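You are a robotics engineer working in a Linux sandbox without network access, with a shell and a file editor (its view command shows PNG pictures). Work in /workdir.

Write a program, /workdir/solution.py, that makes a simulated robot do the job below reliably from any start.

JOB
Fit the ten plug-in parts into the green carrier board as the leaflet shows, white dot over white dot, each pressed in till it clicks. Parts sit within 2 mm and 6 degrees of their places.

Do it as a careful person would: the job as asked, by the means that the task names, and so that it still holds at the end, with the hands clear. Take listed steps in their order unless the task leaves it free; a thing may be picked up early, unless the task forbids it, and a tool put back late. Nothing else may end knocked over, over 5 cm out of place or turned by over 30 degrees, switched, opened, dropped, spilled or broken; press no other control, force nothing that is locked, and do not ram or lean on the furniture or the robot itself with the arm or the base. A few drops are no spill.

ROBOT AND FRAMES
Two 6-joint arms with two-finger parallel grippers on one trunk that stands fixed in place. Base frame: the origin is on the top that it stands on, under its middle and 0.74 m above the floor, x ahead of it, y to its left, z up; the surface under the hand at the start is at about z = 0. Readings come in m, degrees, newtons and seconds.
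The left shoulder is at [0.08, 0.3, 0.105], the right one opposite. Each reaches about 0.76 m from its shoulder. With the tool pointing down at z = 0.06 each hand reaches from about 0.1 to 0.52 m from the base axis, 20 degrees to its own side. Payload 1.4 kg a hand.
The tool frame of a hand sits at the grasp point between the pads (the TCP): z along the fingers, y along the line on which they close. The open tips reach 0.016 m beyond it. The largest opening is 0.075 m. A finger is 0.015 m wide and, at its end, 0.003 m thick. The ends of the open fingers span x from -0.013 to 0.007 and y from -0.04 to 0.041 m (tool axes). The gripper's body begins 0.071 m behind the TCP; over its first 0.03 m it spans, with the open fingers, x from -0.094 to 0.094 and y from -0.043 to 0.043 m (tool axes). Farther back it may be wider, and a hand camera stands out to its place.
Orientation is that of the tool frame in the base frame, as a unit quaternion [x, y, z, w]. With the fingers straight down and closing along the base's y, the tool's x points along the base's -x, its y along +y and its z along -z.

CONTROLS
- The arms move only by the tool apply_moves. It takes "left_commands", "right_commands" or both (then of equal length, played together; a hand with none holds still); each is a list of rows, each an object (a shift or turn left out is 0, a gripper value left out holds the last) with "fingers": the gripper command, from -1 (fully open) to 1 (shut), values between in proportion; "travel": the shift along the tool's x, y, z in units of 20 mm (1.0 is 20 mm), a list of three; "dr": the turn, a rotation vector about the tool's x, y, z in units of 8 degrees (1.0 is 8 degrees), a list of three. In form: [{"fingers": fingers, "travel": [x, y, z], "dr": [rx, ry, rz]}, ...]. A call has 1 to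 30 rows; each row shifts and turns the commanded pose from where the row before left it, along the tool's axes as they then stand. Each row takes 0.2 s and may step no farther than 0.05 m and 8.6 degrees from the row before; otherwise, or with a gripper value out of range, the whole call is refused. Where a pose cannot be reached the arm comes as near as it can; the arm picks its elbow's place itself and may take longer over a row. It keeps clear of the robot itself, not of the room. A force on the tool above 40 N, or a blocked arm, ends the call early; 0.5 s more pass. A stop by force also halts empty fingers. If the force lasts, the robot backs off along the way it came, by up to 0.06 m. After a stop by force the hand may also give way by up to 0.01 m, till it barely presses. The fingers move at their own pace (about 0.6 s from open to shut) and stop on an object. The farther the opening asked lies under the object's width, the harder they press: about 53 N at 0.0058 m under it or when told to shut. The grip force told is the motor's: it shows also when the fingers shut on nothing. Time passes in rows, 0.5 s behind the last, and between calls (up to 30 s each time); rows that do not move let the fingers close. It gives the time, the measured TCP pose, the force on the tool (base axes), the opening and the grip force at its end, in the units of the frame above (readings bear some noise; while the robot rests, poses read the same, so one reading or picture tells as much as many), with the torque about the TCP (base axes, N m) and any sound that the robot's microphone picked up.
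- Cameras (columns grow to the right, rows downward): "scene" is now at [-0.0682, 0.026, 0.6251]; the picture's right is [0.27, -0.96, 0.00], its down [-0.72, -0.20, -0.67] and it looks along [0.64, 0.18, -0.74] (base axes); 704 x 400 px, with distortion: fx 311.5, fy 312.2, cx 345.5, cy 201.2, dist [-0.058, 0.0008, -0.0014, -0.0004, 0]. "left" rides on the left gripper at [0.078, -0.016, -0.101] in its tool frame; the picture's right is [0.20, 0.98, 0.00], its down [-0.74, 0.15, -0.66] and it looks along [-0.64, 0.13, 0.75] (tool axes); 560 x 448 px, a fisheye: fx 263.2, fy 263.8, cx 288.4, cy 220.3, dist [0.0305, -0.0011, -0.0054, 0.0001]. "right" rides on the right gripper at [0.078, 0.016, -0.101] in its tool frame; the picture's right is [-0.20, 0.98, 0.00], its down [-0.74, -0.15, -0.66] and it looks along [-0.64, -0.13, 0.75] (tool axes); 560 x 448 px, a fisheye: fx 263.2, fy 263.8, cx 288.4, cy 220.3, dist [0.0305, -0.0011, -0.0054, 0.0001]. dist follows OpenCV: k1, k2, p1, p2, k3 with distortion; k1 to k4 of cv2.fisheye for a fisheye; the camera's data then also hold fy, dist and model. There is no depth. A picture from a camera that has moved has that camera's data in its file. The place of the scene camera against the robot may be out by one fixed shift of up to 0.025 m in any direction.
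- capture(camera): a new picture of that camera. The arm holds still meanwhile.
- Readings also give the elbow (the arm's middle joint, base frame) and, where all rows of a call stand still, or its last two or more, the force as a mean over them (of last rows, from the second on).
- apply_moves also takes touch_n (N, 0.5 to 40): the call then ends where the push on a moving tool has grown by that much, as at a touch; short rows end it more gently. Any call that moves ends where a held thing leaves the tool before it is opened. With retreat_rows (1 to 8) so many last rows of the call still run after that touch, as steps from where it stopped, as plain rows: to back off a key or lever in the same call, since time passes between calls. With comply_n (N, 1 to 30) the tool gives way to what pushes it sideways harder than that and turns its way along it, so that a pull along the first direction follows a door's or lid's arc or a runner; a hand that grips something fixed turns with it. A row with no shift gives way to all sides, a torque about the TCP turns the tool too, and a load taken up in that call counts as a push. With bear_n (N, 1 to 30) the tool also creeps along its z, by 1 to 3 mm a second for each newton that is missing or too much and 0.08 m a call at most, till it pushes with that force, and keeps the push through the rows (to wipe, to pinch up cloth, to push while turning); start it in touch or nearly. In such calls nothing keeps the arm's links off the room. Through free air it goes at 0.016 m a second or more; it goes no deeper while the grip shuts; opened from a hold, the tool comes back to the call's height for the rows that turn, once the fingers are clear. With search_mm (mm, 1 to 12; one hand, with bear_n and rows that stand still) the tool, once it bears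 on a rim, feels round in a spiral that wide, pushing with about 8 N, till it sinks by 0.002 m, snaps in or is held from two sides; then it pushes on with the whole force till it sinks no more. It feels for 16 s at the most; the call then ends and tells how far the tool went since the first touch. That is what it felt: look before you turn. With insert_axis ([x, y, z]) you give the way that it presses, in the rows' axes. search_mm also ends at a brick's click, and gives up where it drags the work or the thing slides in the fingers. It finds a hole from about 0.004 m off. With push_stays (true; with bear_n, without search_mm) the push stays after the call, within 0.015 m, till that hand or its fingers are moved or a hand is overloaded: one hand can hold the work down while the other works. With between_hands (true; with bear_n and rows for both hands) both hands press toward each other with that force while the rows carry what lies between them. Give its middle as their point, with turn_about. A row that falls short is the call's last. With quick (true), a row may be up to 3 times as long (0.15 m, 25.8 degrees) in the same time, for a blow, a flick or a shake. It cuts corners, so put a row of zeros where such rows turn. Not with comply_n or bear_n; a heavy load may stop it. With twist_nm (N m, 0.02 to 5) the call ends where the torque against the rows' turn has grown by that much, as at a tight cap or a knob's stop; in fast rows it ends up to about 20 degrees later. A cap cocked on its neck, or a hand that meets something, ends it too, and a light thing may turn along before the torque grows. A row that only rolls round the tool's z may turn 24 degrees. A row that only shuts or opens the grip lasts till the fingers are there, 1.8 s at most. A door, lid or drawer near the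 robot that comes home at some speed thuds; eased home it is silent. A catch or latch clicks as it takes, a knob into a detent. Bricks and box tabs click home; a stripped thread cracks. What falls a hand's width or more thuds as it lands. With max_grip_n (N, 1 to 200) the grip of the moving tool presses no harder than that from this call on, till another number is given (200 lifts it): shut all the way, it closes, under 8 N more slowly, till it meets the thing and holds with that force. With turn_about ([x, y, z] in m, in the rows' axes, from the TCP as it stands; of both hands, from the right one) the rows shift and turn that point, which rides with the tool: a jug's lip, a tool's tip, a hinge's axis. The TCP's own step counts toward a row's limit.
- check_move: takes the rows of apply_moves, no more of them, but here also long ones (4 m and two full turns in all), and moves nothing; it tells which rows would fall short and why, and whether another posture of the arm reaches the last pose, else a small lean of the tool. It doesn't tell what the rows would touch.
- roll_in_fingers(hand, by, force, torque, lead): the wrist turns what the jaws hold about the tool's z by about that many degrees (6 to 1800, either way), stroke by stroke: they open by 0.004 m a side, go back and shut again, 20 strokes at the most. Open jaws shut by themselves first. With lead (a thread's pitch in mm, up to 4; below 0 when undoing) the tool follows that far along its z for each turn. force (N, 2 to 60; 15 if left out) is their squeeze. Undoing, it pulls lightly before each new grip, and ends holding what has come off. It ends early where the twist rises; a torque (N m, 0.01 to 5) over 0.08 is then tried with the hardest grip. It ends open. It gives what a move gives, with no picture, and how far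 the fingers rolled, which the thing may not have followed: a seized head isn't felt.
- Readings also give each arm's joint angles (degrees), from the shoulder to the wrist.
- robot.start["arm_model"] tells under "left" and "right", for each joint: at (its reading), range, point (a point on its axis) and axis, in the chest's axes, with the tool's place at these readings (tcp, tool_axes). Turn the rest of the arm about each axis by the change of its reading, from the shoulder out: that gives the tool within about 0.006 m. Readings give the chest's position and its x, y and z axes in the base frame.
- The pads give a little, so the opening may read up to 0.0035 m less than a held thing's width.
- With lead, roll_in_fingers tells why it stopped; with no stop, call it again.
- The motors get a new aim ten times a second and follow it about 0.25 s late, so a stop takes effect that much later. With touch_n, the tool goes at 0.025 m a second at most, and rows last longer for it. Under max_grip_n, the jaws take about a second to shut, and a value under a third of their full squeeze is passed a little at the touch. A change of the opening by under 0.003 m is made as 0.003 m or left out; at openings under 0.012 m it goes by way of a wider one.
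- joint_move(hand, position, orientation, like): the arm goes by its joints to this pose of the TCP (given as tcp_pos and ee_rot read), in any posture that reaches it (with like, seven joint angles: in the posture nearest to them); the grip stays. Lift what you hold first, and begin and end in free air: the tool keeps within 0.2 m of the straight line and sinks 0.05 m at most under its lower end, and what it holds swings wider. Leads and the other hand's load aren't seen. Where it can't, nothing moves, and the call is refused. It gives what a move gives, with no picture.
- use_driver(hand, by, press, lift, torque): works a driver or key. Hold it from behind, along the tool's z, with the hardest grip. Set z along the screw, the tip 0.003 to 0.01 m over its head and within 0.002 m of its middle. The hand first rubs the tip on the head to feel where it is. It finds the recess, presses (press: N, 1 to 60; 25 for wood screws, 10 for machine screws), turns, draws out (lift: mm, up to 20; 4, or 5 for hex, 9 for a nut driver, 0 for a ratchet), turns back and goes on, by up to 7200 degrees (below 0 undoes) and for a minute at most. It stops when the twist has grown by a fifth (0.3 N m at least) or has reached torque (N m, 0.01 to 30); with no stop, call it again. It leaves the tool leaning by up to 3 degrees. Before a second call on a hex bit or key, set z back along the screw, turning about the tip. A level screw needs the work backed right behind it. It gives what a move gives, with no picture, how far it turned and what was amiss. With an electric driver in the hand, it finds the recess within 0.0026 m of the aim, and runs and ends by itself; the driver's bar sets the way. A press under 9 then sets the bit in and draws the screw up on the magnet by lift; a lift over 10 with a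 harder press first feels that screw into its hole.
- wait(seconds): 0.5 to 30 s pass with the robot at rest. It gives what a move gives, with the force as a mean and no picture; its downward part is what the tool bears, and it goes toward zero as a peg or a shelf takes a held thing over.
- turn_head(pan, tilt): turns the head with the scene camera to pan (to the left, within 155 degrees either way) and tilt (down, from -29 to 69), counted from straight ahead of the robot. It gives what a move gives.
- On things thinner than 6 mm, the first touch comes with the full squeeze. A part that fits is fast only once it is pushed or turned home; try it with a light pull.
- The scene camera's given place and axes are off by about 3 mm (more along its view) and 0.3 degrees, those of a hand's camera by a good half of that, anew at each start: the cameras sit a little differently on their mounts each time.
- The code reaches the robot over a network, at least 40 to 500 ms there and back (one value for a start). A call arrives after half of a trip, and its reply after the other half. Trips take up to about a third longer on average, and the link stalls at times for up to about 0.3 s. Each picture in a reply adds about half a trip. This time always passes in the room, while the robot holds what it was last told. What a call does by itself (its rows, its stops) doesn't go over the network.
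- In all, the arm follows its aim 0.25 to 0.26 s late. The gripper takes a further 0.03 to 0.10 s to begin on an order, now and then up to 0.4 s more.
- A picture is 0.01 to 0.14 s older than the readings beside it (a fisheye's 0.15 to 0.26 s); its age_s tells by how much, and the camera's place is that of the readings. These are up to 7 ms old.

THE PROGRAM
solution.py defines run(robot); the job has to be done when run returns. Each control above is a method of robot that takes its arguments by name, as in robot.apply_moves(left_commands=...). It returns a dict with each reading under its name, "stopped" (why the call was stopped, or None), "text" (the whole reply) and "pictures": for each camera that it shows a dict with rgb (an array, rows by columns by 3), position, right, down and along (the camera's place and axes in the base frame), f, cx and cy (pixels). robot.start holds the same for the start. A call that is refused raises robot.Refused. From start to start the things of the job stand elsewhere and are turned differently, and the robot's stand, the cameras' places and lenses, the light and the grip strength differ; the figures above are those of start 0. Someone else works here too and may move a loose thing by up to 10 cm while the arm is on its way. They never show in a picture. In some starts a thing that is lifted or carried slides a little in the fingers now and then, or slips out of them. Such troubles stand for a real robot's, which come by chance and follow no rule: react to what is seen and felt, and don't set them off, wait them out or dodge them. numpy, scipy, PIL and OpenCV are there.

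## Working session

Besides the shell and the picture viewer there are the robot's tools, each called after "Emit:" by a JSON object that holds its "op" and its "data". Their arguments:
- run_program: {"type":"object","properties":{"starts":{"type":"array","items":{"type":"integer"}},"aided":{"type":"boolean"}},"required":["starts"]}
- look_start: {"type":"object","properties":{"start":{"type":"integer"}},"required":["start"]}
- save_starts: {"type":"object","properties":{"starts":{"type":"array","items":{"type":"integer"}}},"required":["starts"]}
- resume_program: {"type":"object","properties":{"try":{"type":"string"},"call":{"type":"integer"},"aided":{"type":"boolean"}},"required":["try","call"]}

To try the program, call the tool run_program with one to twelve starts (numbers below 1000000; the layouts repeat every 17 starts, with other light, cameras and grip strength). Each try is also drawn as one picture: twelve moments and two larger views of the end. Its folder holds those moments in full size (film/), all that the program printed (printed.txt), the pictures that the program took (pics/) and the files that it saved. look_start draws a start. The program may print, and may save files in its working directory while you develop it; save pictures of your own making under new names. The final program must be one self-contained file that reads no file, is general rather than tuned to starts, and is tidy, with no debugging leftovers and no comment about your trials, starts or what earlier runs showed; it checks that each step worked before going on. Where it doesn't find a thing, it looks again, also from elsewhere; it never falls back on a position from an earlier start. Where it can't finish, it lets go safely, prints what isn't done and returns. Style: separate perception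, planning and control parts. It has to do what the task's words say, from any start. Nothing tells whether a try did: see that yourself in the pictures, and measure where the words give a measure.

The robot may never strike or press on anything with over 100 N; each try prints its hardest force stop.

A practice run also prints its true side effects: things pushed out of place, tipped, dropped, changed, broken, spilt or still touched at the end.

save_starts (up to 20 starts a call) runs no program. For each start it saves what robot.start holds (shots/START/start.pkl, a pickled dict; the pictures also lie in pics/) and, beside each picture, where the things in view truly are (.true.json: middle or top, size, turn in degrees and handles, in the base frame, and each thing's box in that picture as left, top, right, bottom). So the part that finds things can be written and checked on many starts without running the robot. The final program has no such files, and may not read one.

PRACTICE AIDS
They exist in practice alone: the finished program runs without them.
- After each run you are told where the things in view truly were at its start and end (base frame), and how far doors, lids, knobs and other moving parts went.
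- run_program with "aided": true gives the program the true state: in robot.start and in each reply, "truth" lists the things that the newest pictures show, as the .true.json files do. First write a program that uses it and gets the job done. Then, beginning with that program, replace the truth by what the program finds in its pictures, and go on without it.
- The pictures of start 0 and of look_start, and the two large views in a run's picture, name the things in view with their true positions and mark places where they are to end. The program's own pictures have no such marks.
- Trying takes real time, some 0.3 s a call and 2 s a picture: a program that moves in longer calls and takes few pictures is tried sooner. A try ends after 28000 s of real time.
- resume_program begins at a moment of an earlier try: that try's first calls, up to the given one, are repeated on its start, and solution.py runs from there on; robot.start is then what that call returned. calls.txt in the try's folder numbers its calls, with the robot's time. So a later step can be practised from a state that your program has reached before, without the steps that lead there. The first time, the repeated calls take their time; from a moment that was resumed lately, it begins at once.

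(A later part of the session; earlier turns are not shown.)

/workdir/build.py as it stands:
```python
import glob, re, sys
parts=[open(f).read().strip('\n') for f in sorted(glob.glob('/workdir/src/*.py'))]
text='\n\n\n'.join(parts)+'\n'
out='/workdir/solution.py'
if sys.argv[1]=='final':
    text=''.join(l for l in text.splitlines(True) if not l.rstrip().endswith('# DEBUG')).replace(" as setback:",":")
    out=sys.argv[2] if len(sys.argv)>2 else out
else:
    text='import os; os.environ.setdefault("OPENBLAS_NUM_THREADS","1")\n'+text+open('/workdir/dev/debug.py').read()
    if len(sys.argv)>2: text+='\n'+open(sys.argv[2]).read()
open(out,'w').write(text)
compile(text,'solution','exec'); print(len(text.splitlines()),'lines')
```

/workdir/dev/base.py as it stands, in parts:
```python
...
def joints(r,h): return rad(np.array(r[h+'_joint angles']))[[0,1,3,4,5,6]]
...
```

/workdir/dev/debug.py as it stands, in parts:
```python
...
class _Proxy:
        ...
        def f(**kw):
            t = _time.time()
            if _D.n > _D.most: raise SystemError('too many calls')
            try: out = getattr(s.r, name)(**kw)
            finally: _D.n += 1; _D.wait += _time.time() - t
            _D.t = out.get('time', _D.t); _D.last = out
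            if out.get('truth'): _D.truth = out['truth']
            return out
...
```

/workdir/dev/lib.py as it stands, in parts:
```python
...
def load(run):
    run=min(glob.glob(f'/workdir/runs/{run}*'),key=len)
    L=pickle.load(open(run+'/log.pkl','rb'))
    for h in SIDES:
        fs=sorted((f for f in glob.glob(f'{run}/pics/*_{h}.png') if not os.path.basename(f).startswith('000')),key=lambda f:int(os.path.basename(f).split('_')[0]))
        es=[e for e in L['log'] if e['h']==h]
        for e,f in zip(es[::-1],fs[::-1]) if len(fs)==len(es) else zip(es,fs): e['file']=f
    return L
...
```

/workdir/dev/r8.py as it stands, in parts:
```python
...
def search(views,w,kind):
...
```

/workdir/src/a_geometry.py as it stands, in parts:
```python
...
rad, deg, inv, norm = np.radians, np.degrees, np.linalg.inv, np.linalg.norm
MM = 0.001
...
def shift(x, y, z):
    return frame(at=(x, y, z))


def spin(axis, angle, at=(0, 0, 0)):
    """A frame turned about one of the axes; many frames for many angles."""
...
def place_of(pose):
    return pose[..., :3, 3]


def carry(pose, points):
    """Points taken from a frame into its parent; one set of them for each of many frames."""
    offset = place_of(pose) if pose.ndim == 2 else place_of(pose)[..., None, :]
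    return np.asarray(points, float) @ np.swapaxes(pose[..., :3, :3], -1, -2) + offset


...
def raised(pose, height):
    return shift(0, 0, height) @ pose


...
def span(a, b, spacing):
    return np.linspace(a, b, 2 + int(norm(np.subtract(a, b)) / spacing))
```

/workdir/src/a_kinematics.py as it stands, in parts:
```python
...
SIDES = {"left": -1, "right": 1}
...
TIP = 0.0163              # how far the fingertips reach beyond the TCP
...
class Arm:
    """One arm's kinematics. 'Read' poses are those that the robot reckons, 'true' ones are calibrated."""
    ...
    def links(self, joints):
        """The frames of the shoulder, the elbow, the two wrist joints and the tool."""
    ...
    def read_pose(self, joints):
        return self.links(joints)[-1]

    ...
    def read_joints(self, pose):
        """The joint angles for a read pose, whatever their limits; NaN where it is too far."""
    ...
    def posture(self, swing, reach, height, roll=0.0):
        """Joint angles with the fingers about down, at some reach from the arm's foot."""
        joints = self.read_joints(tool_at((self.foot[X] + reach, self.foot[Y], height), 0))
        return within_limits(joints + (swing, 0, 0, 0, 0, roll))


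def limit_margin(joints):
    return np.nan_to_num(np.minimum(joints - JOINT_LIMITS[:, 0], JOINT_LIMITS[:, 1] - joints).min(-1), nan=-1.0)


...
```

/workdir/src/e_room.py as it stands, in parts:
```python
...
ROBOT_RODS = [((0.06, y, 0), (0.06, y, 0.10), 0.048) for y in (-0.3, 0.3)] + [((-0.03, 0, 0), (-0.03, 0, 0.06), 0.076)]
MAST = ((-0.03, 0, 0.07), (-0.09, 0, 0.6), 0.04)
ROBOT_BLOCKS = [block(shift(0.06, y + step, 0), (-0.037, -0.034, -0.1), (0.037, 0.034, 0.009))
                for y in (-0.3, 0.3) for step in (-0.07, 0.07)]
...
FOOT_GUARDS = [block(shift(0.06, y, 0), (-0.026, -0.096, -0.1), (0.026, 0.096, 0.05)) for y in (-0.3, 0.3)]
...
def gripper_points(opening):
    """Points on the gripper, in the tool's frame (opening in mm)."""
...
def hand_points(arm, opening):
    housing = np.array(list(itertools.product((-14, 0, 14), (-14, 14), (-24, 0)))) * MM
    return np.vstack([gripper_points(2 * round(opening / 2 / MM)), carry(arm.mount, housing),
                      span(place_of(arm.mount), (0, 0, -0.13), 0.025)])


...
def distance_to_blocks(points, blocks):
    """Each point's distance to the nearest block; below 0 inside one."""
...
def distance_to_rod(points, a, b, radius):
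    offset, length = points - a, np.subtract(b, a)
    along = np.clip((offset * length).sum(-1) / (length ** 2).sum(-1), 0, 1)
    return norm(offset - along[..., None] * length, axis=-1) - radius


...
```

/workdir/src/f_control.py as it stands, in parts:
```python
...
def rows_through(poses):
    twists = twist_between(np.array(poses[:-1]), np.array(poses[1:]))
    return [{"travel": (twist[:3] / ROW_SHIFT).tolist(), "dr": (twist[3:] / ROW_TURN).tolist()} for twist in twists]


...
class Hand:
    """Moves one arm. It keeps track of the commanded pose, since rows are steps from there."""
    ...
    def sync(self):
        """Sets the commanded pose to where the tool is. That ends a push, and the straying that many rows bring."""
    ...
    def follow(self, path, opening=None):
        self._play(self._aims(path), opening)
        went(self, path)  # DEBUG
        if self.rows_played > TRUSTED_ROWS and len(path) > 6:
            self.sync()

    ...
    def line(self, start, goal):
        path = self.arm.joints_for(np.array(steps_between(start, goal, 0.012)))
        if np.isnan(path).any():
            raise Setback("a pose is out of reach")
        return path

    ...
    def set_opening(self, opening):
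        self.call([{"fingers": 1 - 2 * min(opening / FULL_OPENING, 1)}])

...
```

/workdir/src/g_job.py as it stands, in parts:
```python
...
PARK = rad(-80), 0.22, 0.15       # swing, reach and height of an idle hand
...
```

Emit:
{"op": "run_program", "data": {"starts": [28,45,62,79], "aided": true}}

```text
start 28: the program ran to its end; ended at 1172 s after 612 calls; force stops 1, the hardest at 40 N; side effects: none; picture: runs/034_start28/film.png
truly, at the start (base frame, m): motor driver module middle [0.16, 0.248, 0.011], turned 167.0 degrees; motor driver module middle [0.359, -0.07, 0.011], turned 149.0 degrees; regulator module middle [0.106, 0.19, 0.01], turned -162.0 degrees; processor module middle [0.274, -0.131, 0.007], turned 21.0 degrees; motion sensor module middle [0.258, 0.297, 0.009], turned -131.0 degrees; radio module middle [0.135, -0.16, 0.01], turned 26.0 degrees; power relay middle [0.368, 0.274, 0.009], turned -78.0 degrees; fuse cartridge middle [0.4, 0.342, 0.005], turned -34.0 degrees; round buzzer middle [0.353, -0.167, 0.009], turned -136.0 degrees; leaflet middle [0.529, 0.057, 0.133], turned -95.0 degrees
truly, at the end (base frame, m): motor driver module middle [0.311, 0.162, 0.028], turned -90.0 degrees; motor driver module middle [0.311, 0.07, 0.028], turned -90.0 degrees; motor driver module middle [0.311, 0.116, 0.028], turned -90.0 degrees; regulator module middle [0.311, 0.021, 0.028], turned -90.0 degrees; processor module middle [0.265, 0.148, 0.025], turned -90.0 degrees; motion sensor module middle [0.265, 0.082, 0.027], turned -90.0 degrees; radio module middle [0.265, 0.026, 0.028], turned -90.0 degrees; power relay middle [0.221, 0.148, 0.03], turned -91.0 degrees; fuse cartridge middle [0.221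, 0.09, 0.028], turned -90.0 degrees; round buzzer middle [0.221, 0.032, 0.026], turned -136.0 degrees
All ten parts are fitted.
{' miss ': 5, '40 N': 2}
real 422 waiting 335 cpu 74 MB 315 calls 612 sim 1171.9

start 45: the program ran to its end; ended at 1834 s after 859 calls; force stops 0; side effects: none; picture: runs/034_start45/film.png
truly, at the start (base frame, m): motor driver module middle [0.16, 0.248, 0.011], turned 167.0 degrees; motor driver module middle [0.359, -0.07, 0.011], turned 149.0 degrees; regulator module middle [0.106, 0.19, 0.01], turned -162.0 degrees; processor module middle [0.274, -0.131, 0.007], turned 21.0 degrees; motion sensor module middle [0.258, 0.297, 0.009], turned -131.0 degrees; radio module middle [0.135, -0.16, 0.01], turned 26.0 degrees; power relay middle [0.368, 0.274, 0.009], turned -78.0 degrees; fuse cartridge middle [0.4, 0.342, 0.005], turned -34.0 degrees; round buzzer middle [0.353, -0.167, 0.009], turned -136.0 degrees; leaflet middle [0.529, 0.057, 0.133], turned -95.0 degrees
truly, at the end (base frame, m): motor driver module middle [0.311, 0.162, 0.028], turned -90.0 degrees; motor driver module middle [0.311, 0.07, 0.028], turned -90.0 degrees; motor driver module middle [0.311, 0.116, 0.028], turned -90.0 degrees; regulator module middle [0.099, 0.19, 0.012], turned -147.0 degrees; processor module middle [0.265, 0.148, 0.025], turned -90.0 degrees; motion sensor module middle [0.265, 0.082, 0.027], turned -90.0 degrees; radio module middle [0.265, 0.026, 0.028], turned -90.0 degrees; power relay middle [0.221, 0.148, 0.03], turned -91.0 degrees; fuse cartridge middle [0.221, 0.09, 0.028], turned -90.0 degrees; round buzzer middle [0.221, 0.032, 0.026], turned 180.0 degrees
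Not fitted: regulator
{'SETBACK': 2, 'left the tool': 6, ' miss ': 2, '40 N': 2}
real 694 waiting 459 cpu 221 MB 383 calls 859 sim 1833.9

start 62: the program ran to its end; ended at 1671 s after 793 calls; force stops 0; side effects: none; picture: runs/034_start62/film.png
truly, at the start (base frame, m): motor driver module middle [0.16, 0.248, 0.011], turned 167.0 degrees; motor driver module middle [0.359, -0.07, 0.011], turned 149.0 degrees; regulator module middle [0.106, 0.19, 0.01], turned -162.0 degrees; processor module middle [0.274, -0.131, 0.007], turned 21.0 degrees; motion sensor module middle [0.258, 0.297, 0.009], turned -131.0 degrees; radio module middle [0.135, -0.16, 0.01], turned 26.0 degrees; power relay middle [0.368, 0.274, 0.009], turned -78.0 degrees; fuse cartridge middle [0.4, 0.342, 0.005], turned -34.0 degrees; round buzzer middle [0.353, -0.167, 0.009], turned -136.0 degrees; leaflet middle [0.529, 0.057, 0.133], turned -95.0 degrees
truly, at the end (base frame, m): motor driver module middle [0.311, 0.162, 0.028], turned -90.0 degrees; motor driver module middle [0.311, 0.07, 0.028], turned -90.0 degrees; motor driver module middle [0.311, 0.116, 0.028], turned -90.0 degrees; regulator module middle [0.106, 0.19, 0.01], turned -162.0 degrees; processor module middle [0.265, 0.148, 0.025], turned -90.0 degrees; motion sensor module middle [0.265, 0.082, 0.027], turned -90.0 degrees; radio module middle [0.265, 0.026, 0.028], turned -90.0 degrees; power relay middle [0.221, 0.148, 0.03], turned -90.0 degrees; fuse cartridge middle [0.221, 0.09, 0.028], turned 91.0 degrees; round buzzer middle [0.221, 0.032, 0.026], turned -166.0 degrees
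Not fitted: regulator
{'SETBACK': 2, ' miss ': 1}
real 643 waiting 417 cpu 216 MB 390 calls 793 sim 1671.0

start 79: the program ran to its end; ended at 1179 s after 634 calls; force stops 1, the hardest at 40 N; side effects: none; picture: runs/034_start79/film.png
truly, at the start (base frame, m): motor driver module middle [0.16, 0.248, 0.011], turned 167.0 degrees; motor driver module middle [0.359, -0.07, 0.011], turned 149.0 degrees; regulator module middle [0.106, 0.19, 0.01], turned -162.0 degrees; processor module middle [0.274, -0.131, 0.007], turned 21.0 degrees; motion sensor module middle [0.258, 0.297, 0.009], turned -131.0 degrees; radio module middle [0.135, -0.16, 0.01], turned 26.0 degrees; power relay middle [0.368, 0.274, 0.009], turned -78.0 degrees; fuse cartridge middle [0.4, 0.342, 0.005], turned -34.0 degrees; round buzzer middle [0.353, -0.167, 0.009], turned -136.0 degrees; leaflet middle [0.529, 0.057, 0.133], turned -95.0 degrees
truly, at the end (base frame, m): motor driver module middle [0.311, 0.162, 0.028], turned -90.0 degrees; motor driver module middle [0.311, 0.07, 0.028], turned -90.0 degrees; motor driver module middle [0.311, 0.116, 0.028], turned -90.0 degrees; regulator module middle [0.311, 0.021, 0.028], turned -90.0 degrees; processor module middle [0.265, 0.148, 0.025], turned -90.0 degrees; motion sensor module middle [0.265, 0.082, 0.027], turned -90.0 degrees; radio module middle [0.265, 0.026, 0.028], turned -90.0 degrees; power relay middle [0.221, 0.148, 0.03], turned -90.0 degrees; fuse cartridge middle [0.221, 0.09, 0.028], turned 90.0 degrees; round buzzer middle [0.221, 0.032, 0.026], turned -167.0 degrees
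All ten parts are fitted.
{'SETBACK': 2, ' miss ': 2, '40 N': 2, 'FAILED': 1}
real 426 waiting 334 cpu 79 MB 318 calls 634 sim 1178.9
```

```bash
cd /workdir/dev && for s in 28 45 62 79; do echo "== $s"; awk '/===== 3 /{f=1} /===== 4 /{f=0} f' ../runs/034_start$s/log.txt | grep -v "sync': 1" | sed -E "s/ +/ /g; s/ F \[[^]]*\]//; s/\[\('[a-z]{3}'.*\)\] //" | cut -c1-260 | head -24; done; grep -A12 FAILED ../runs/034_start79/log.txt | cut -c1-200
```

```text
== 28
[183 415s] ===== 3 regulator [106. 192.3 10. ]
[183 415s] plan left 5.2 w 34.00 pitch -18 cant 0 [320. 320. 0.] y30.0 up [0. 0. 1.]
[185 418s] check: left hand would fall short: row 25, 26, 27, 28 (row 25: the arm would meet the robot's body; short by 0.014 m and 0.0 degrees; no clear posture reaches the last pose from here; it does with the tool turned by [-5.0, 13.0, 6.0] degrees about t
[185 418s] bad hold the arm can't get down to the part
[185 418s] plan left 5.0 w 34.00 pitch -18 cant 0 [320. 320. 0.] y30.0 up [0. 0. 1.]
[187 420s] check: left hand would fall short: row 24, 25, 26, 27, 28 (row 24: the arm would meet the robot's body; short by 0.007 m and 0.0 degrees; no clear posture reaches the last pose from here; it does with the tool turned by [7.0, 13.0, 4.0] degrees abou
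[187 420s] bad hold the arm can't get down to the part
[187 420s] plan left 7.2 w 22.00 pitch 0 cant 0 [160. -80. 0.] y30.0 up [0. 0. 1.]
[189 423s] check: left hand would fall short: row 8, 10 (row 8: the arm would meet the robot's body; short by 0.003 m and 3.0 degrees; no clear posture reaches the last pose from here; it does with the tool turned by [-5.0, 14.0, 1.0] degrees about the base ax
[189 423s] bad hold the arm can't get down to the part
[189 423s] plan left 11.2 w 22.00 pitch -18 cant 0 [320. 320. 0.] y-60.0 up [0. 0. 1.]
[191 425s] check: left hand would fall short: row 12, 13, 14, 15 (row 12: the arm would meet the robot's body; short by 0.004 m and 0.0 degrees; another posture of the arm reaches the last pose)
[191 425s] bad hold the arm can't get down to the part
[191 425s] plan right 34.1 w 34.00 pitch 38 cant 0 [120. -80. 0.] y-150.0 up [0. 0. 1.]
[200 450s] seen exactly regulator 0.87 [102.7 194.9 0. ] y-161.9 | vs truth [-3. 5. -0.] yaw 0 tilt 0/0
[200 450s] plan right 34.1 w 34.00 pitch 38 cant 0 [120. -80. 0.] y-150.0 up [0. 0. 1.]
[202 453s] check: right hand would fall short: row 2 (row 2: the arm would meet the robot's body; short by 0.013 m and 0.0 degrees; no clear posture reaches the last pose from here; it does with the tool turned by [-3.0, 11.0, 10.0] degrees about the base axes
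[202 453s] bad hold the arm can't get down to the part
[202 453s] plan right 18.0 w 34.00 pitch 48 cant 0 [120. -80. 0.] y-150.0 up [0. 0. 1.]
[204 455s] check: right hand would fall short: row 10, 11, 12 (row 10: the arm would meet the robot's body; short by 0.007 m and 0.0 degrees; no clear posture reaches the last pose from here; it does with the tool turned by [-3.0, 9.0, 12.0] degrees about the 
[204 455s] bad hold the arm can't get down to the part
[204 455s] plan right 18.1 w 34.00 pitch 48 cant 0 [120. -80. 0.] y-150.0 up [0. 0. 1.]
[206 458s] check: right hand would fall short: row 11 (row 11: the arm would meet the robot's body; short by 0.029 m and 0.0 degrees; another posture of the arm reaches the last pose)
[206 458s] bad hold the arm can't get down to the part
== 45
[181 351s] ===== 3 regulator [105.6 192.3 10. ]
[181 351s] plan left 5.2 w 34.00 pitch -18 cant 0 [320. 320. 0.] y30.0 up [0. 0. 1.]
[183 354s] check: left hand would fall short: row 24, 25, 26, 27, 28 (row 24: the arm would meet the robot's body; short by 0.008 m and 0.0 degrees; no clear posture reaches the last pose from here; it does with the tool turned by [-5.0, 13.0, 6.0] degrees abo
[183 354s] bad hold the arm can't get down to the part
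[183 354s] plan left 5.0 w 34.00 pitch -18 cant 0 [320. 320. 0.] y30.0 up [0. 0. 1.]
[185 355s] check: left hand would fall short: row 24, 25, 26, 27, 28 (row 24: the arm would meet the robot's body; short by 0.007 m and 0.0 degrees; no clear posture reaches the last pose from here; it does with the tool turned by [7.0, 13.0, 4.0] degrees abou
[185 355s] bad hold the arm can't get down to the part
[185 355s] plan left 7.2 w 22.00 pitch 0 cant 0 [160. -80. 0.] y30.0 up [0. 0. 1.]
[187 357s] check: left hand would fall short: row 8, 9 (row 8: the arm would meet the robot's body; short by 0.002 m and 4.0 degrees; no clear posture reaches the last pose from here; it does with the tool turned by [-5.0, 14.0, 1.0] degrees about the base axe
[187 357s] bad hold the arm can't get down to the part
[187 357s] plan left 11.2 w 22.00 pitch -18 cant 0 [320. 320. 0.] y-60.0 up [0. 0. 1.]
[189 359s] check: left hand would fall short: row 12, 13, 14, 15 (row 12: the arm would meet the robot's body; short by 0.003 m and 0.0 degrees; another posture of the arm reaches the last pose)
[189 359s] bad hold the arm can't get down to the part
[189 359s] plan right 34.1 w 34.00 pitch 38 cant 0 [120. -80. 0.] y-150.0 up [0. 0. 1.]
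[198 382s] seen exactly regulator 0.86 [102. 194.1 0. ] y-161.7 | vs truth [-4. 4. -0.] yaw 0 tilt 0/0
[198 382s] plan right 34.1 w 34.00 pitch 38 cant 0 [120. -80. 0.] y-150.0 up [0. 0. 1.]
[200 384s] check: right hand would fall short: row 2 (row 2: the arm would meet the robot's body; short by 0.021 m and 0.0 degrees; no clear posture reaches the last pose from here; it does with the tool turned by [-3.0, 11.0, 10.0] degrees about the base axes
[200 384s] bad hold the arm can't get down to the part
[200 384s] plan right 34.0 w 34.00 pitch 38 cant 0 [120. -80. 0.] y-150.0 up [0. 0. 1.]
[202 386s] check: right hand would fall short: row 1, 2, 3 (row 1: the arm would meet the robot's body; short by 0.004 m and 0.0 degrees; no clear posture reaches the last pose from here; it does with the tool turned by [-7.0, 22.0, 19.0] degrees about the bas
[202 386s] bad hold the arm can't get down to the part
[202 386s] plan right 18.0 w 34.00 pitch 48 cant 0 [120. -80. 0.] y-150.0 up [0. 0. 1.]
[204 387s] check: right hand would fall short: row 10, 11, 12 (row 10: the arm would meet the robot's body; short by 0.007 m and 0.0 degrees; no clear posture reaches the last pose from here; it does with the tool turned by [-3.0, 9.0, 12.0] degrees about the 
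[204 387s] bad hold the arm can't get down to the part
== 62
[185 334s] ===== 3 regulator [106.5 191.6 10. ]
[185 334s] plan left 5.2 w 34.00 pitch -18 cant 0 [320. 320. 0.] y30.0 up [0. 0. 1.]
[187 336s] check: left hand would fall short: row 25, 26, 27, 28 (row 25: the arm would meet the robot's body; short by 0.016 m and 1.0 degrees; no clear posture reaches the last pose from here; it does with the tool turned by [-5.0, 13.0, 6.0] degrees about t
[187 336s] bad hold the arm can't get down to the part
[187 336s] plan left 5.0 w 34.00 pitch -18 cant 0 [320. 320. 0.] y30.0 up [0. 0. 1.]
[189 337s] check: left hand would fall short: row 24, 25, 26, 27, 28 (row 24: the arm would meet the robot's body; short by 0.007 m and 0.0 degrees; no clear posture reaches the last pose from here; it does with the tool turned by [14.0, 5.0, 0.0] degrees abou
[189 337s] bad hold the arm can't get down to the part
[189 337s] plan left 7.2 w 22.00 pitch 0 cant 0 [160. -80. 0.] y30.0 up [0. 0. 1.]
[191 339s] check: left hand would fall short: row 9, 10 (row 9: the arm would meet the robot's body; short by 0.003 m and 4.0 degrees; no clear posture reaches the last pose from here; it does with the tool turned by [-5.0, 14.0, 1.0] degrees about the base ax
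[191 339s] bad hold the arm can't get down to the part
[191 339s] plan left 11.2 w 22.00 pitch -18 cant 0 [320. 320. 0.] y-60.0 up [0. 0. 1.]
[193 341s] check: left hand would fall short: row 13, 14, 15 (row 13: the arm would meet the robot's body; short by 0.005 m and 0.0 degrees; another posture of the arm reaches the last pose)
[193 341s] bad hold the arm can't get down to the part
[193 341s] plan right 34.1 w 34.00 pitch 38 cant 0 [120. -80. 0.] y-150.0 up [0. 0. 1.]
[202 364s] seen exactly regulator 0.88 [102.2 194.2 0. ] y-161.6 | vs truth [-4. 4. -0.] yaw 0 tilt 0/0
[202 364s] plan right 34.1 w 34.00 pitch 38 cant 0 [120. -80. 0.] y-150.0 up [0. 0. 1.]
[205 368s] call right 4 {} [108.1 181. 57.6] w 42.00 right hand out of reach, approached as far as the arm can: row 3 (row 3: the arm would meet the robot's body; short by 0.007 m and 1.0 degrees)
[205 368s] trouble: a pose is out of reach
[209 371s] SETBACK a pose is out of reach
[209 371s] ===== 3 regulator [102.2 194.2 10. ]
[209 371s] plan right 18.0 w 34.00 pitch 48 cant 0 [120. -80. 0.] y-150.0 up [0. 0. 1.]
[211 373s] check: right hand would fall short: row 9, 10, 11 (row 9: the arm would meet the robot's body; short by 0.007 m and 0.0 degrees; no clear posture reaches the last pose from here; it does with the tool turned by [-3.0, 9.0, 12.0] degrees about the ba
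[211 373s] bad hold the arm can't get down to the part
[211 373s] plan right 18.1 w 34.00 pitch 48 cant 0 [120. -80. 0.] y-150.0 up [0. 0. 1.]
== 79
[176 383s] ===== 3 regulator [106.1 191.2 10. ]
[176 383s] plan left 5.2 w 34.00 pitch -18 cant 0 [320. 320. 0.] y30.0 up [0. 0. 1.]
[178 385s] check: left hand would fall short: row 24, 25, 26, 27, 28 (row 24: the arm would meet the robot's body; short by 0.007 m and 0.0 degrees; no clear posture reaches the last pose from here; it does with the tool turned by [-5.0, 13.0, 6.0] degrees abo
[178 385s] bad hold the arm can't get down to the part
[178 385s] plan left 5.0 w 34.00 pitch -18 cant 0 [320. 320. 0.] y30.0 up [0. 0. 1.]
[180 388s] check: left hand would fall short: row 17, 18, 19, 20 (row 17: the arm would meet the robot's body; short by 0.003 m and 0.0 degrees; no clear posture reaches the last pose from here; it does with the tool turned by [6.0, 13.0, 4.0] degrees about th
[180 388s] bad hold the arm can't get down to the part
[180 388s] plan left 7.2 w 22.00 pitch 0 cant 0 [160. -80. 0.] y30.0 up [0. 0. 1.]
[182 390s] check: left hand would fall short: row 7, 8, 9 (row 7: the arm would meet the robot's body; short by 0.001 m and 3.0 degrees; no clear posture reaches the last pose from here; it does with the tool turned by [-5.0, 14.0, 1.0] degrees about the base 
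[182 390s] bad hold the arm can't get down to the part
[182 390s] plan left 11.2 w 22.00 pitch -18 cant 0 [320. 320. 0.] y-60.0 up [0. 0. 1.]
[184 392s] check: left hand would fall short: row 9, 10, 11, 12 (row 9: the arm would meet the robot's body; short by 0.008 m and 1.0 degrees; another posture of the arm reaches the last pose)
[184 392s] bad hold the arm can't get down to the part
[184 392s] plan right 34.1 w 34.00 pitch 38 cant 0 [120. -80. 0.] y-150.0 up [0. 0. 1.]
[193 419s] seen exactly regulator 0.87 [105.3 195.1 0. ] y-162.1 | vs truth [-1. 5. -0.] yaw -0 tilt 0/0
[193 419s] plan right 34.1 w 34.00 pitch 38 cant 0 [120. -80. 0.] y-150.0 up [0. 0. 1.]
[197 425s] call right 4 {} [111.4 182.3 46.8] w 42.10 right hand out of reach, approached as far as the arm can: row 2 (row 2: the arm would meet the robot's body; short by 0.012 m and 0.0 degrees)
[197 425s] trouble: a pose is out of reach
[198 425s] FAILED Traceback (most recent call last):
 File "solution.py", line 2289, in handle
 grip = self.pick_up(hand, part, step)
 File "solution.py", line 2337, in pick_up
 if hand.settle(raised(step.grasp, height), 0.0015, 3) > 0.004:
 ~~~~~~~~~~~^^^^^^^^^^^^^^^^^^^^^^^^^^^^^^^^^^^^^^^
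[198 425s] FAILED Traceback (most recent call last):
  File "solution.py", line 2289, in handle
    grip = self.pick_up(hand, part, step)
  File "solution.py", line 2337, in pick_up
    if hand.settle(raised(step.grasp, height), 0.0015, 3) > 0.004:
       ~~~~~~~~~~~^^^^^^^^^^^^^^^^^^^^^^^^^^^^^^^^^^^^^^^
  File "solution.py", line 1844, in settle
    self.glide(goal)
    ~~~~~~~~~~^^^^^^
  File "solution.py", line 1839, in glide
    self.follow(self.line(self.pose, goal))
    ~~~~~~~~~~~^^^^^^^^^^^^^^^^^^^^^^^^^^^^
  File "solution.py", line 1817, in follow
```

View /workdir/runs/034_start62/film.png

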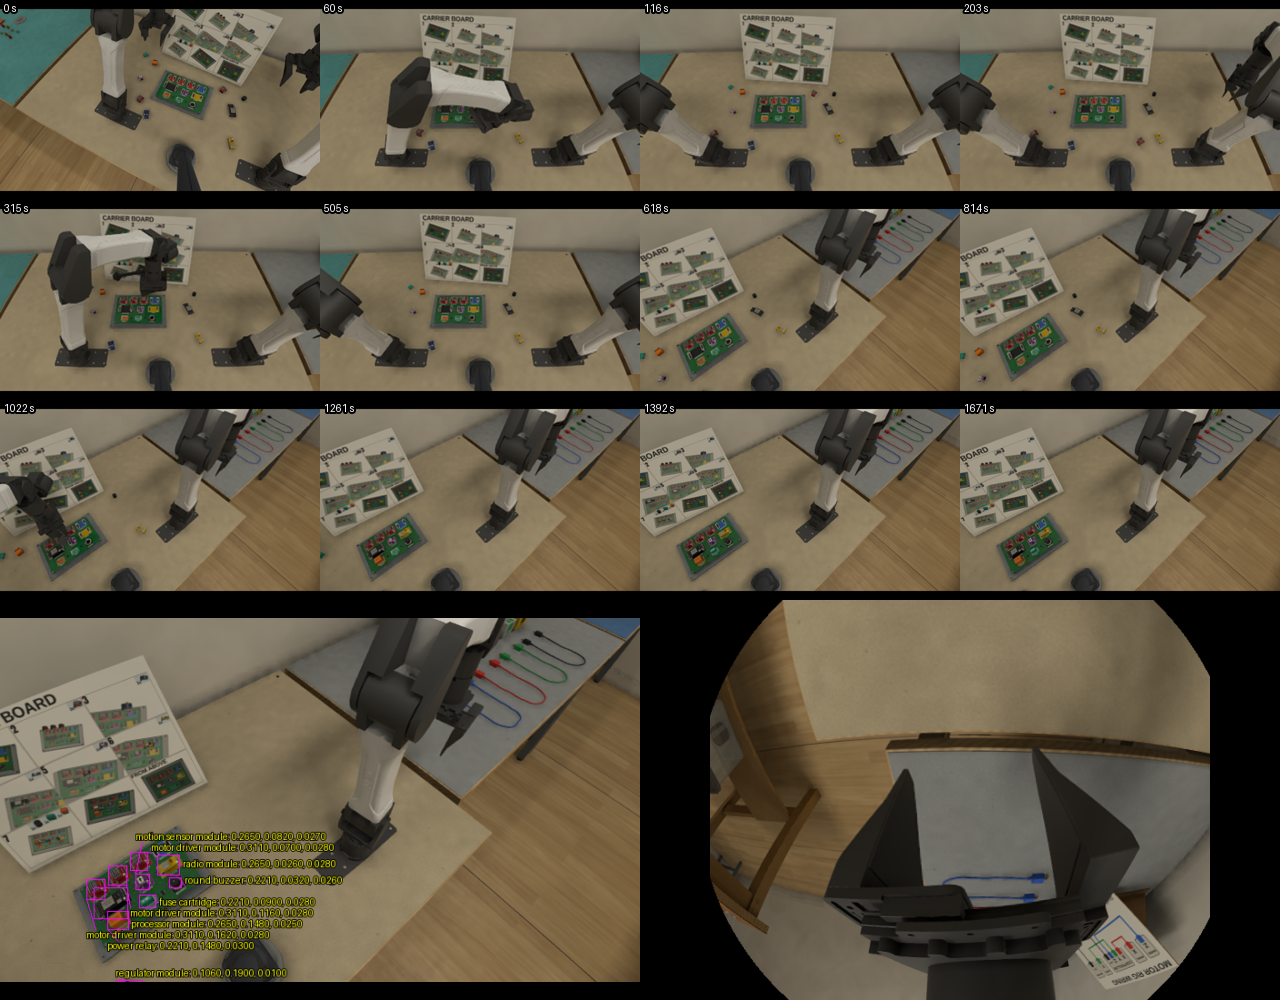

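```bash
cd /workdir/dev && cat > x_guard.py <<'EOF'
def run(robot):
    rng = np.random.default_rng(int(abs(robot.start['left_tcp_pos'][0]) * 1e4))
    hands = {n: Hand(robot, n) for n in SIDES}; out = []
    for hand in hands.values():
        hand.sync()
        back = hand.arm.posture(hand.joints[0], *PARK[1:], hand.joints[5])
        hand.follow([*span(hand.joints, back, rad(5))[1:], *span(back, hand.arm.posture(*PARK), rad(6))[1:]])
    for hand in hands.values():
        arm = hand.arm
        work = arm.posture(rad(45), 0.25, 0.15)
        hand.follow(span(hand.joints, work, rad(5))[1:]); hand.sync()
        for opening in (0.0, 0.04):
            hand.set_opening(opening); hand.sync()
            n = 0
            while n < 150:
                at = np.array([0.17, rng.uniform(-0.3, 0.3), rng.choice([0.018, 0.025, 0.04, 0.06])])
                t0 = spin(Z, rng.uniform(-np.pi, np.pi), at) @ spin(Y, np.pi - rad(rng.choice([-30, 0, 0, 20, 40]))) @ spin(X, rad(rng.choice([-12, 0, 0, 12])))
                poses = [shift(-0.004 * i, 0, 0) @ t0 for i in range(27)]
                qs = arm.read_joints(np.array(poses))
                if limit_margin(qs[:22]).min() < rad(2): continue
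                hi = raised(t0, 0.06); qh = arm.read_joints(hi)
                if limit_margin(qh) < rad(1): continue
                lead = [arm.read_pose(hand.joints + (qh - hand.joints) * s) for s in (0.5, 1)]
                try: text = robot.check_move(**{hand.name + '_commands': rows_through([hand.aim, *lead, *poses])})['text']
                except robot.Refused as e: text = 'REFUSED ' + str(e)
                out.append((hand.name, opening, np.array(poses), text)); n += 1
        hand.follow(span(hand.joints, arm.posture(*PARK), rad(5))[1:]); hand.sync()
    pickle.dump(out, open('guard.pkl', 'wb'))
    print(out[0][3][:400])
EOF
cd ..; python build.py dev dev/x_guard.py
```

```text
2550 lines
```

Emit:
{"op": "run_program", "data": {"starts": [28,45], "aided": true}}

```text
start 28: the program ran to its end; ended at 276 s after 624 calls; force stops 0; side effects: none; picture: runs/035_start28/film.png
truly, at the start (base frame, m): motor driver module middle [0.16, 0.248, 0.011], turned 167.0 degrees; motor driver module middle [0.359, -0.07, 0.011], turned 149.0 degrees; regulator module middle [0.106, 0.19, 0.01], turned -162.0 degrees; processor module middle [0.274, -0.131, 0.007], turned 21.0 degrees; motion sensor module middle [0.258, 0.297, 0.009], turned -131.0 degrees; radio module middle [0.135, -0.16, 0.01], turned 26.0 degrees; power relay middle [0.368, 0.274, 0.009], turned -78.0 degrees; fuse cartridge middle [0.4, 0.342, 0.005], turned -34.0 degrees; round buzzer middle [0.353, -0.167, 0.009], turned -136.0 degrees; leaflet middle [0.529, 0.057, 0.133], turned -95.0 degrees
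truly, at the end (base frame, m): motor driver module middle [0.16, 0.248, 0.011], turned 167.0 degrees; motor driver module middle [0.154, 0.355, 0.011], turned 131.0 degrees; motor driver module middle [0.359, -0.07, 0.011], turned 149.0 degrees; regulator module middle [0.106, 0.19, 0.01], turned -162.0 degrees; processor module middle [0.274, -0.131, 0.007], turned 21.0 degrees; motion sensor module middle [0.258, 0.297, 0.009], turned -131.0 degrees; radio module middle [0.135, -0.16, 0.01], turned 26.0 degrees; power relay middle [0.368, 0.274, 0.009], turned -78.0 degrees; fuse cartridge middle [0.4, 0.342, 0.005], turned -34.0 degrees; round buzzer middle [0.353, -0.167, 0.009], turned -136.0 degrees
every row is in reach

start 45: the program ran to its end; ended at 95 s after 624 calls; force stops 0; side effects: none; picture: runs/035_start45/film.png
truly, at the start (base frame, m): motor driver module middle [0.16, 0.248, 0.011], turned 167.0 degrees; motor driver module middle [0.359, -0.07, 0.011], turned 149.0 degrees; regulator module middle [0.106, 0.19, 0.01], turned -162.0 degrees; processor module middle [0.274, -0.131, 0.007], turned 21.0 degrees; motion sensor module middle [0.258, 0.297, 0.009], turned -131.0 degrees; radio module middle [0.135, -0.16, 0.01], turned 26.0 degrees; power relay middle [0.368, 0.274, 0.009], turned -78.0 degrees; fuse cartridge middle [0.4, 0.342, 0.005], turned -34.0 degrees; round buzzer middle [0.353, -0.167, 0.009], turned -136.0 degrees; leaflet middle [0.529, 0.057, 0.133], turned -95.0 degrees
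truly, at the end (base frame, m): motor driver module middle [0.16, 0.248, 0.011], turned 167.0 degrees; motor driver module middle [0.154, 0.355, 0.011], turned 131.0 degrees; motor driver module middle [0.359, -0.07, 0.011], turned 149.0 degrees; regulator module middle [0.106, 0.19, 0.01], turned -162.0 degrees; processor module middle [0.274, -0.131, 0.007], turned 21.0 degrees; motion sensor module middle [0.258, 0.297, 0.009], turned -131.0 degrees; radio module middle [0.135, -0.16, 0.01], turned 26.0 degrees; power relay middle [0.368, 0.274, 0.009], turned -78.0 degrees; fuse cartridge middle [0.4, 0.342, 0.005], turned -34.0 degrees; round buzzer middle [0.353, -0.167, 0.009], turned -136.0 degrees
left hand would fall short: row 3, 4, 5, 6, 7, 8, 9, 10, 11, 12, 13, 14, 15, 16, 17, 18, 19, 20, 21, 22, 23, 24, 25, 26, 27, 28, 29 (row 3: the arm would meet the robot's body; short by 0.014 m and 0.0 degrees; no clear posture reaches the last pose from here)
```

```bash
cd /workdir/dev && cat > g1.py <<'EOF'
from lib import *
G=[g for s in (28,45) for g in pickle.load(open(f'/workdir/runs/035_start{s}/guard.pkl','rb'))]
arms={h:Arm(h) for h in SIDES}
D=[]
for h,op,poses,text in G:
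    m=re.search(r'fall short: row ([\d, ]+) \(row (\d+): ([^;]*); short by ([\d.]+) m and ([\d.]+)',text)
    if not m: D.append((h,op,poses,None,'')); continue
    rows=[int(r)-3 for r in m.group(1).split(',')]
    D.append((h,op,poses,rows,m.group(3)))
if __name__=='__main__':
    print(Counter((d[0],d[4],None if d[3] is None else min(d[3][0],1)) for d in D))
    img=np.full((700,1300,3),255,np.uint8)
    for h,op,poses,rows,why in D:
        if rows and rows[0]>0 and 'body' in why:
            p=place_of(poses[rows[0]]); tip=carry(poses[rows[0]],(0,0,TIP))
            cv2.circle(img,(int(650-tip[1]*2000),int(600-tip[0]*3000)),4,((255,0,0),(0,0,255))[h=='left'] if op else ((255,150,0),(0,180,255))[h=='left'],-1)
        elif rows is None:
            tip=carry(poses[-1],(0,0,TIP)); cv2.circle(img,(int(650-tip[1]*2000),int(600-tip[0]*3000)),2,(0,160,0),-1)
    for x in (0,.05,.1,.15): cv2.line(img,(0,int(600-x*3000)),(1300,int(600-x*3000)),(200,200,200))
    for y in np.arange(-.3,.31,.1): cv2.line(img,(int(650-y*2000),0),(int(650-y*2000),700),(200,200,200))
    cv2.imwrite('/workdir/tmp/g1.png',img[...,::-1])
EOF
python g1.py
```

```text
Counter({('right', "the arm would meet the robot's body", 1): 307, ('left', "the arm would meet the robot's body", 1): 290, ('left', '', None): 231, ('right', '', None): 212, ('left', "the arm would meet the robot's body", 0): 52, ('right', "the arm would meet the robot's body", 0): 52, ('left', "the arm would meet the robot's body", -1): 21, ('right', "the arm would meet the robot's body", -1): 21, ('right', 'the arm would meet the other arm', -1): 4, ('left', 'joint 6 at its end (1 is at the shoulder)', 1): 3, ('left', 'the arm would meet the other arm', -1): 3, ('right', 'joint 6 at its end (1 is at the shoulder)', 1): 2, ('right',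 'the arm would meet the other arm', 0): 1, ('right', 'the arm would meet the other arm', 1): 1})
```

View /workdir/tmp/g1.png

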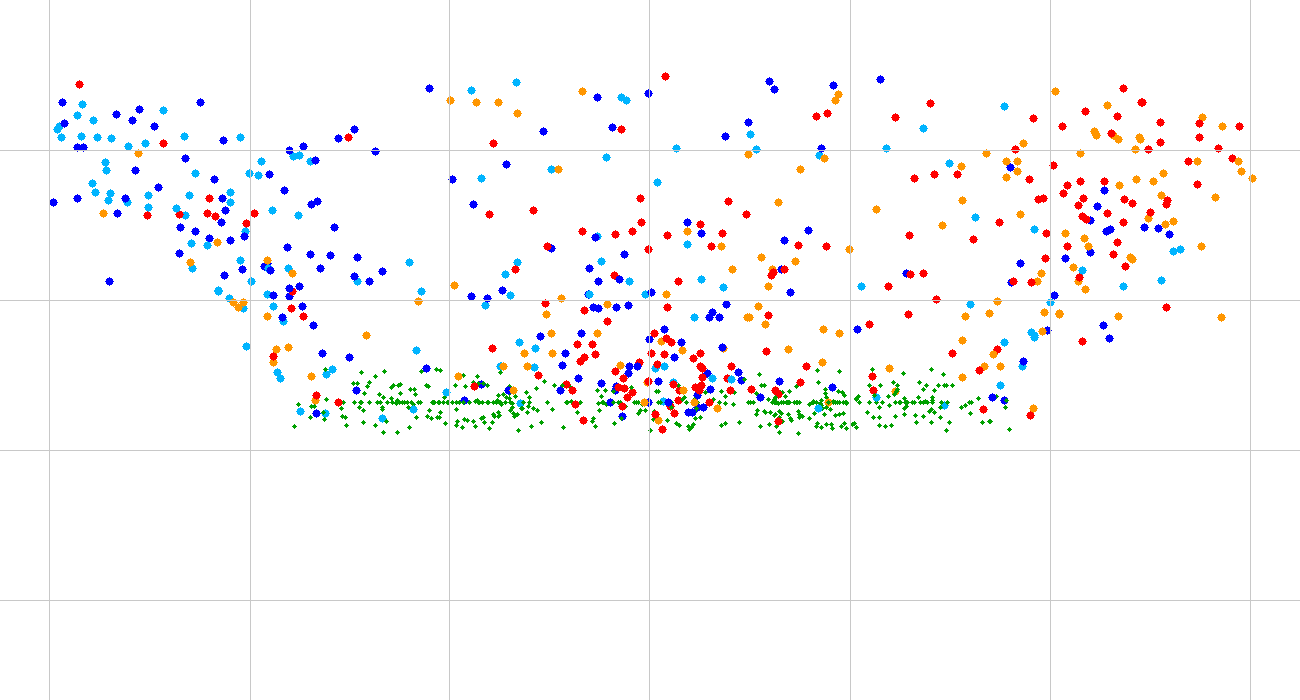

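```bash
cd /workdir/dev && cat > g2.py <<'EOF'
from g1 import *
# samples: (hand, opening, joints, blocked)
B=[];F=[]
for h,op,poses,rows,why in D:
    q=arms[h].read_joints(poses)
    if rows is None: F+=[(h,op,q[i]) for i in range(1,27,5) if limit_margin(q[i])>0]
    elif rows[0]>0 and 'body' in why and limit_margin(q[rows[0]])>0:
        B.append((h,op,q[rows[0]],rows)); F+=[(h,op,q[i]) for i in range(rows[0]-1,-1,-5)]
def feats(h,op,q):
    a=arms[h]; sh,el,wr,ro,tool=a.links(q); P=hand_points(a,op); W=carry(tool,P); g=len(gripper_points(2*round(op/2/MM)))
    groups=dict(tip=W[:g][P[:g,2]>-0.013],fin=W[:g][(P[:g,2]<=-0.013)&(P[:g,2]>-0.06)],body=W[:g][P[:g,2]<=-0.06],cam=W[g:],mot=np.vstack([place_of(wr),carry(ro,[(0,0,0),(0,0,0.045)])]))
    out={}
    for k,p in groups.items():
        out[k,'plate']=distance_to_blocks(p,ROBOT_BLOCKS).min(); out[k,'guard']=distance_to_blocks(p,FOOT_GUARDS).min()
        out[k,'foot']=min(distance_to_rod(p,*r).min() for r in ROBOT_RODS[:2]); out[k,'trunk']=distance_to_rod(p,*ROBOT_RODS[2]).min(); out[k,'mast']=distance_to_rod(p,*MAST).min()
        out[k,'upper']=distance_to_rod(p,place_of(sh),place_of(el),0.04).min()
    return out
if __name__=='__main__':
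    FB=[feats(*b[:3]) for b in B]; FF=[feats(*f) for f in F]; keys=list(FB[0])
    XB=np.array([[f[k] for k in keys] for f in FB]); XF=np.array([[f[k] for k in keys] for f in FF])
    print(len(B),len(F)); lo=np.percentile(XF,0.2,axis=0)
    for k,l,m,c in zip(keys,lo,XF.min(0),(XB<lo+0.006).sum(0)): print(k,f'{m*1000:.0f} {l*1000:.0f}',c)
    un=((XB-lo).min(1)); print(np.percentile(un,[10,25,50,75,90,97])*1000)
    print('non-contiguous',sum(b[3]!=list(range(b[3][0],27)) for b in B))
    for i in np.argsort(-un)[:25]:
        h,op,q,rows=B[i]; t=arms[h].read_pose(q); print(h,op,(place_of(t)*1000).round(),deg(q).round(),round(un[i]*1000),keys[(XB[i]-lo).argmin()],rows[:4],len(rows))
EOF
python g2.py
```

```text
597 4646
('tip', 'plate') -9 0 37
('tip', 'guard') -7 5 76
('tip', 'foot') -12 11 22
('tip', 'trunk') -6 -2 55
('tip', 'mast') 30 34 36
('tip', 'upper') 8 27 21
('fin', 'plate') 12 24 37
('fin', 'guard') 0 5 78
('fin', 'foot') -7 3 41
('fin', 'trunk') -26 -19 55
('fin', 'mast') -7 4 21
('fin', 'upper') -8 -4 28
('body', 'plate') 13 36 14
('body', 'guard') 2 10 17
('body', 'foot') -12 -6 44
('body', 'trunk') -35 -26 39
('body', 'mast') -27 -8 14
('body', 'upper') -24 -14 39
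('cam', 'plate') 19 27 13
('cam', 'guard') 5 14 20
('cam', 'foot') -9 7 29
('cam', 'trunk') -41 -33 7
('cam', 'mast') -20 -14 25
('cam', 'upper') -10 -4 46
('mot', 'plate') 1000 1000 597
('mot', 'guard') 62 1000 597
('mot', 'foot') 50 68 23
('mot', 'trunk') 36 43 24
('mot', 'mast') 25 46 19
('mot', 'upper') 38 56 20
[-6.428 -1.981  0.     0.     0.     0.   ]
non-contiguous 3
left 0.04 [ 166. -108.   25.] [ 81.  16. 115.  14. 112.  29.] 0 ('mot', 'plate') [1, 2, 3, 4] 26
left 0.04 [ 70. 165.  18.] [ 52.   5. 138.  61.  72.  34.] 0 ('mot', 'plate') [25, 26] 2
left 0.04 [86.  6. 18.] [ 85.   2. 128.  30.  91.   3.] 0 ('mot', 'plate') [21, 22, 23, 24] 6
left 0.04 [74. 36. 25.] [ 84.  12. 115.  53.  90.  16.] 0 ('mot', 'plate') [24, 25, 26] 3
right 0.04 [ 134. -151.   25.] [102.  -1. 142.  56. 115. -55.] 0 ('mot', 'plate') [9, 10, 11, 12] 18
right 0.04 [ 70. -22.  40.] [ 66. -17. 152.  22.  67. 117.] 0 ('mot', 'plate') [25, 26] 2
right 0.0 [118. 206.  18.] [ 85.  30.  98.  10.  91. -13.] 0 ('mot', 'plate') [13, 14, 15, 16] 14
right 0.0 [ 98. 200.  60.] [ 82.  40.  66.  62.  92. 102.] 0 ('mot', 'plate') [18, 19, 20, 21] 9
right 0.0 [114. -56.  18.] [ 86.   6. 123.  51.  90. -52.] 0 ('mot', 'plate') [14, 15, 16, 17] 13
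right 0.0 [110. 173.  18.] [ 83.  40.  75.  46.  83. -19.] 0 ('mot', 'plate') [15, 16, 17, 18] 12
left 0.04 [162.  26.  25.] [ 73.   6. 120.  48. 109.  74.] 0 ('mot', 'plate') [2, 3, 4, 5] 25
left 0.04 [154. 286.  40.] [ 28. -25. 145.  72.  87. -73.] 0 ('mot', 'plate') [4, 5, 6, 7] 23
left 0.04 [162. -58.  60.] [ 86.  18. 101.  50. 130.  61.] 0 ('mot', 'plate') [2, 3, 4, 5] 25
left 0.04 [106.  12.  40.] [ 76.  21. 100.  69.  95.  63.] 0 ('mot', 'plate') [16, 17, 18, 19] 11
right 0.04 [ 138. -264.   25.] [-21.  -2. 145.  67.  78.  39.] 0 ('mot', 'plate') [8, 9, 10, 11] 19
right 0.04 [150.  18.  18.] [ 92.  36.  92.  69. 115. -52.] 0 ('mot', 'plate') [5, 6, 7, 8] 22
right 0.0 [ 70. -36.  18.] [ 81.   6. 123.  47.  67. -51.] 0 ('mot', 'plate') [25, 26] 2
right 0.0 [ 138. -235.   25.] [ 62. -35. 151.  63.  90. -60.] 0 ('mot', 'plate') [8, 9, 10, 11] 19
right 0.0 [ 154. -251.   60.] [ 19. -42. 145.  73.  71. -76.] 0 ('mot', 'plate') [4, 5, 6, 7] 23
right 0.0 [ 150. -229.   18.] [ 46. -39. 154.  59. 109.  72.] 0 ('mot', 'plate') [5, 6, 7, 8] 22
right 0.04 [118. -31.  40.] [ 87.   3. 121.  56.  90. -91.] 0 ('mot', 'plate') [13, 14, 15, 16] 14
right 0.04 [  74. -108.   40.] [ 99.  -3. 129.  66.  90. -89.] 0 ('mot', 'plate') [24, 25, 26] 3
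right 0.04 [ 142. -204.   25.] [ 76. -38. 154.  55.  98. -51.] 0 ('mot', 'plate') [7, 8, 9, 10] 20
right 0.04 [94. -8. 18.] [ 90.  19. 108.  54. 102.   4.] 0 ('mot', 'plate') [19, 20, 21, 22] 8
right 0.04 [ 122. -213.   40.] [ 70. -31. 146.  67. 113.  66.] 0 ('mot', 'plate') [12, 13, 14, 15] 15
```

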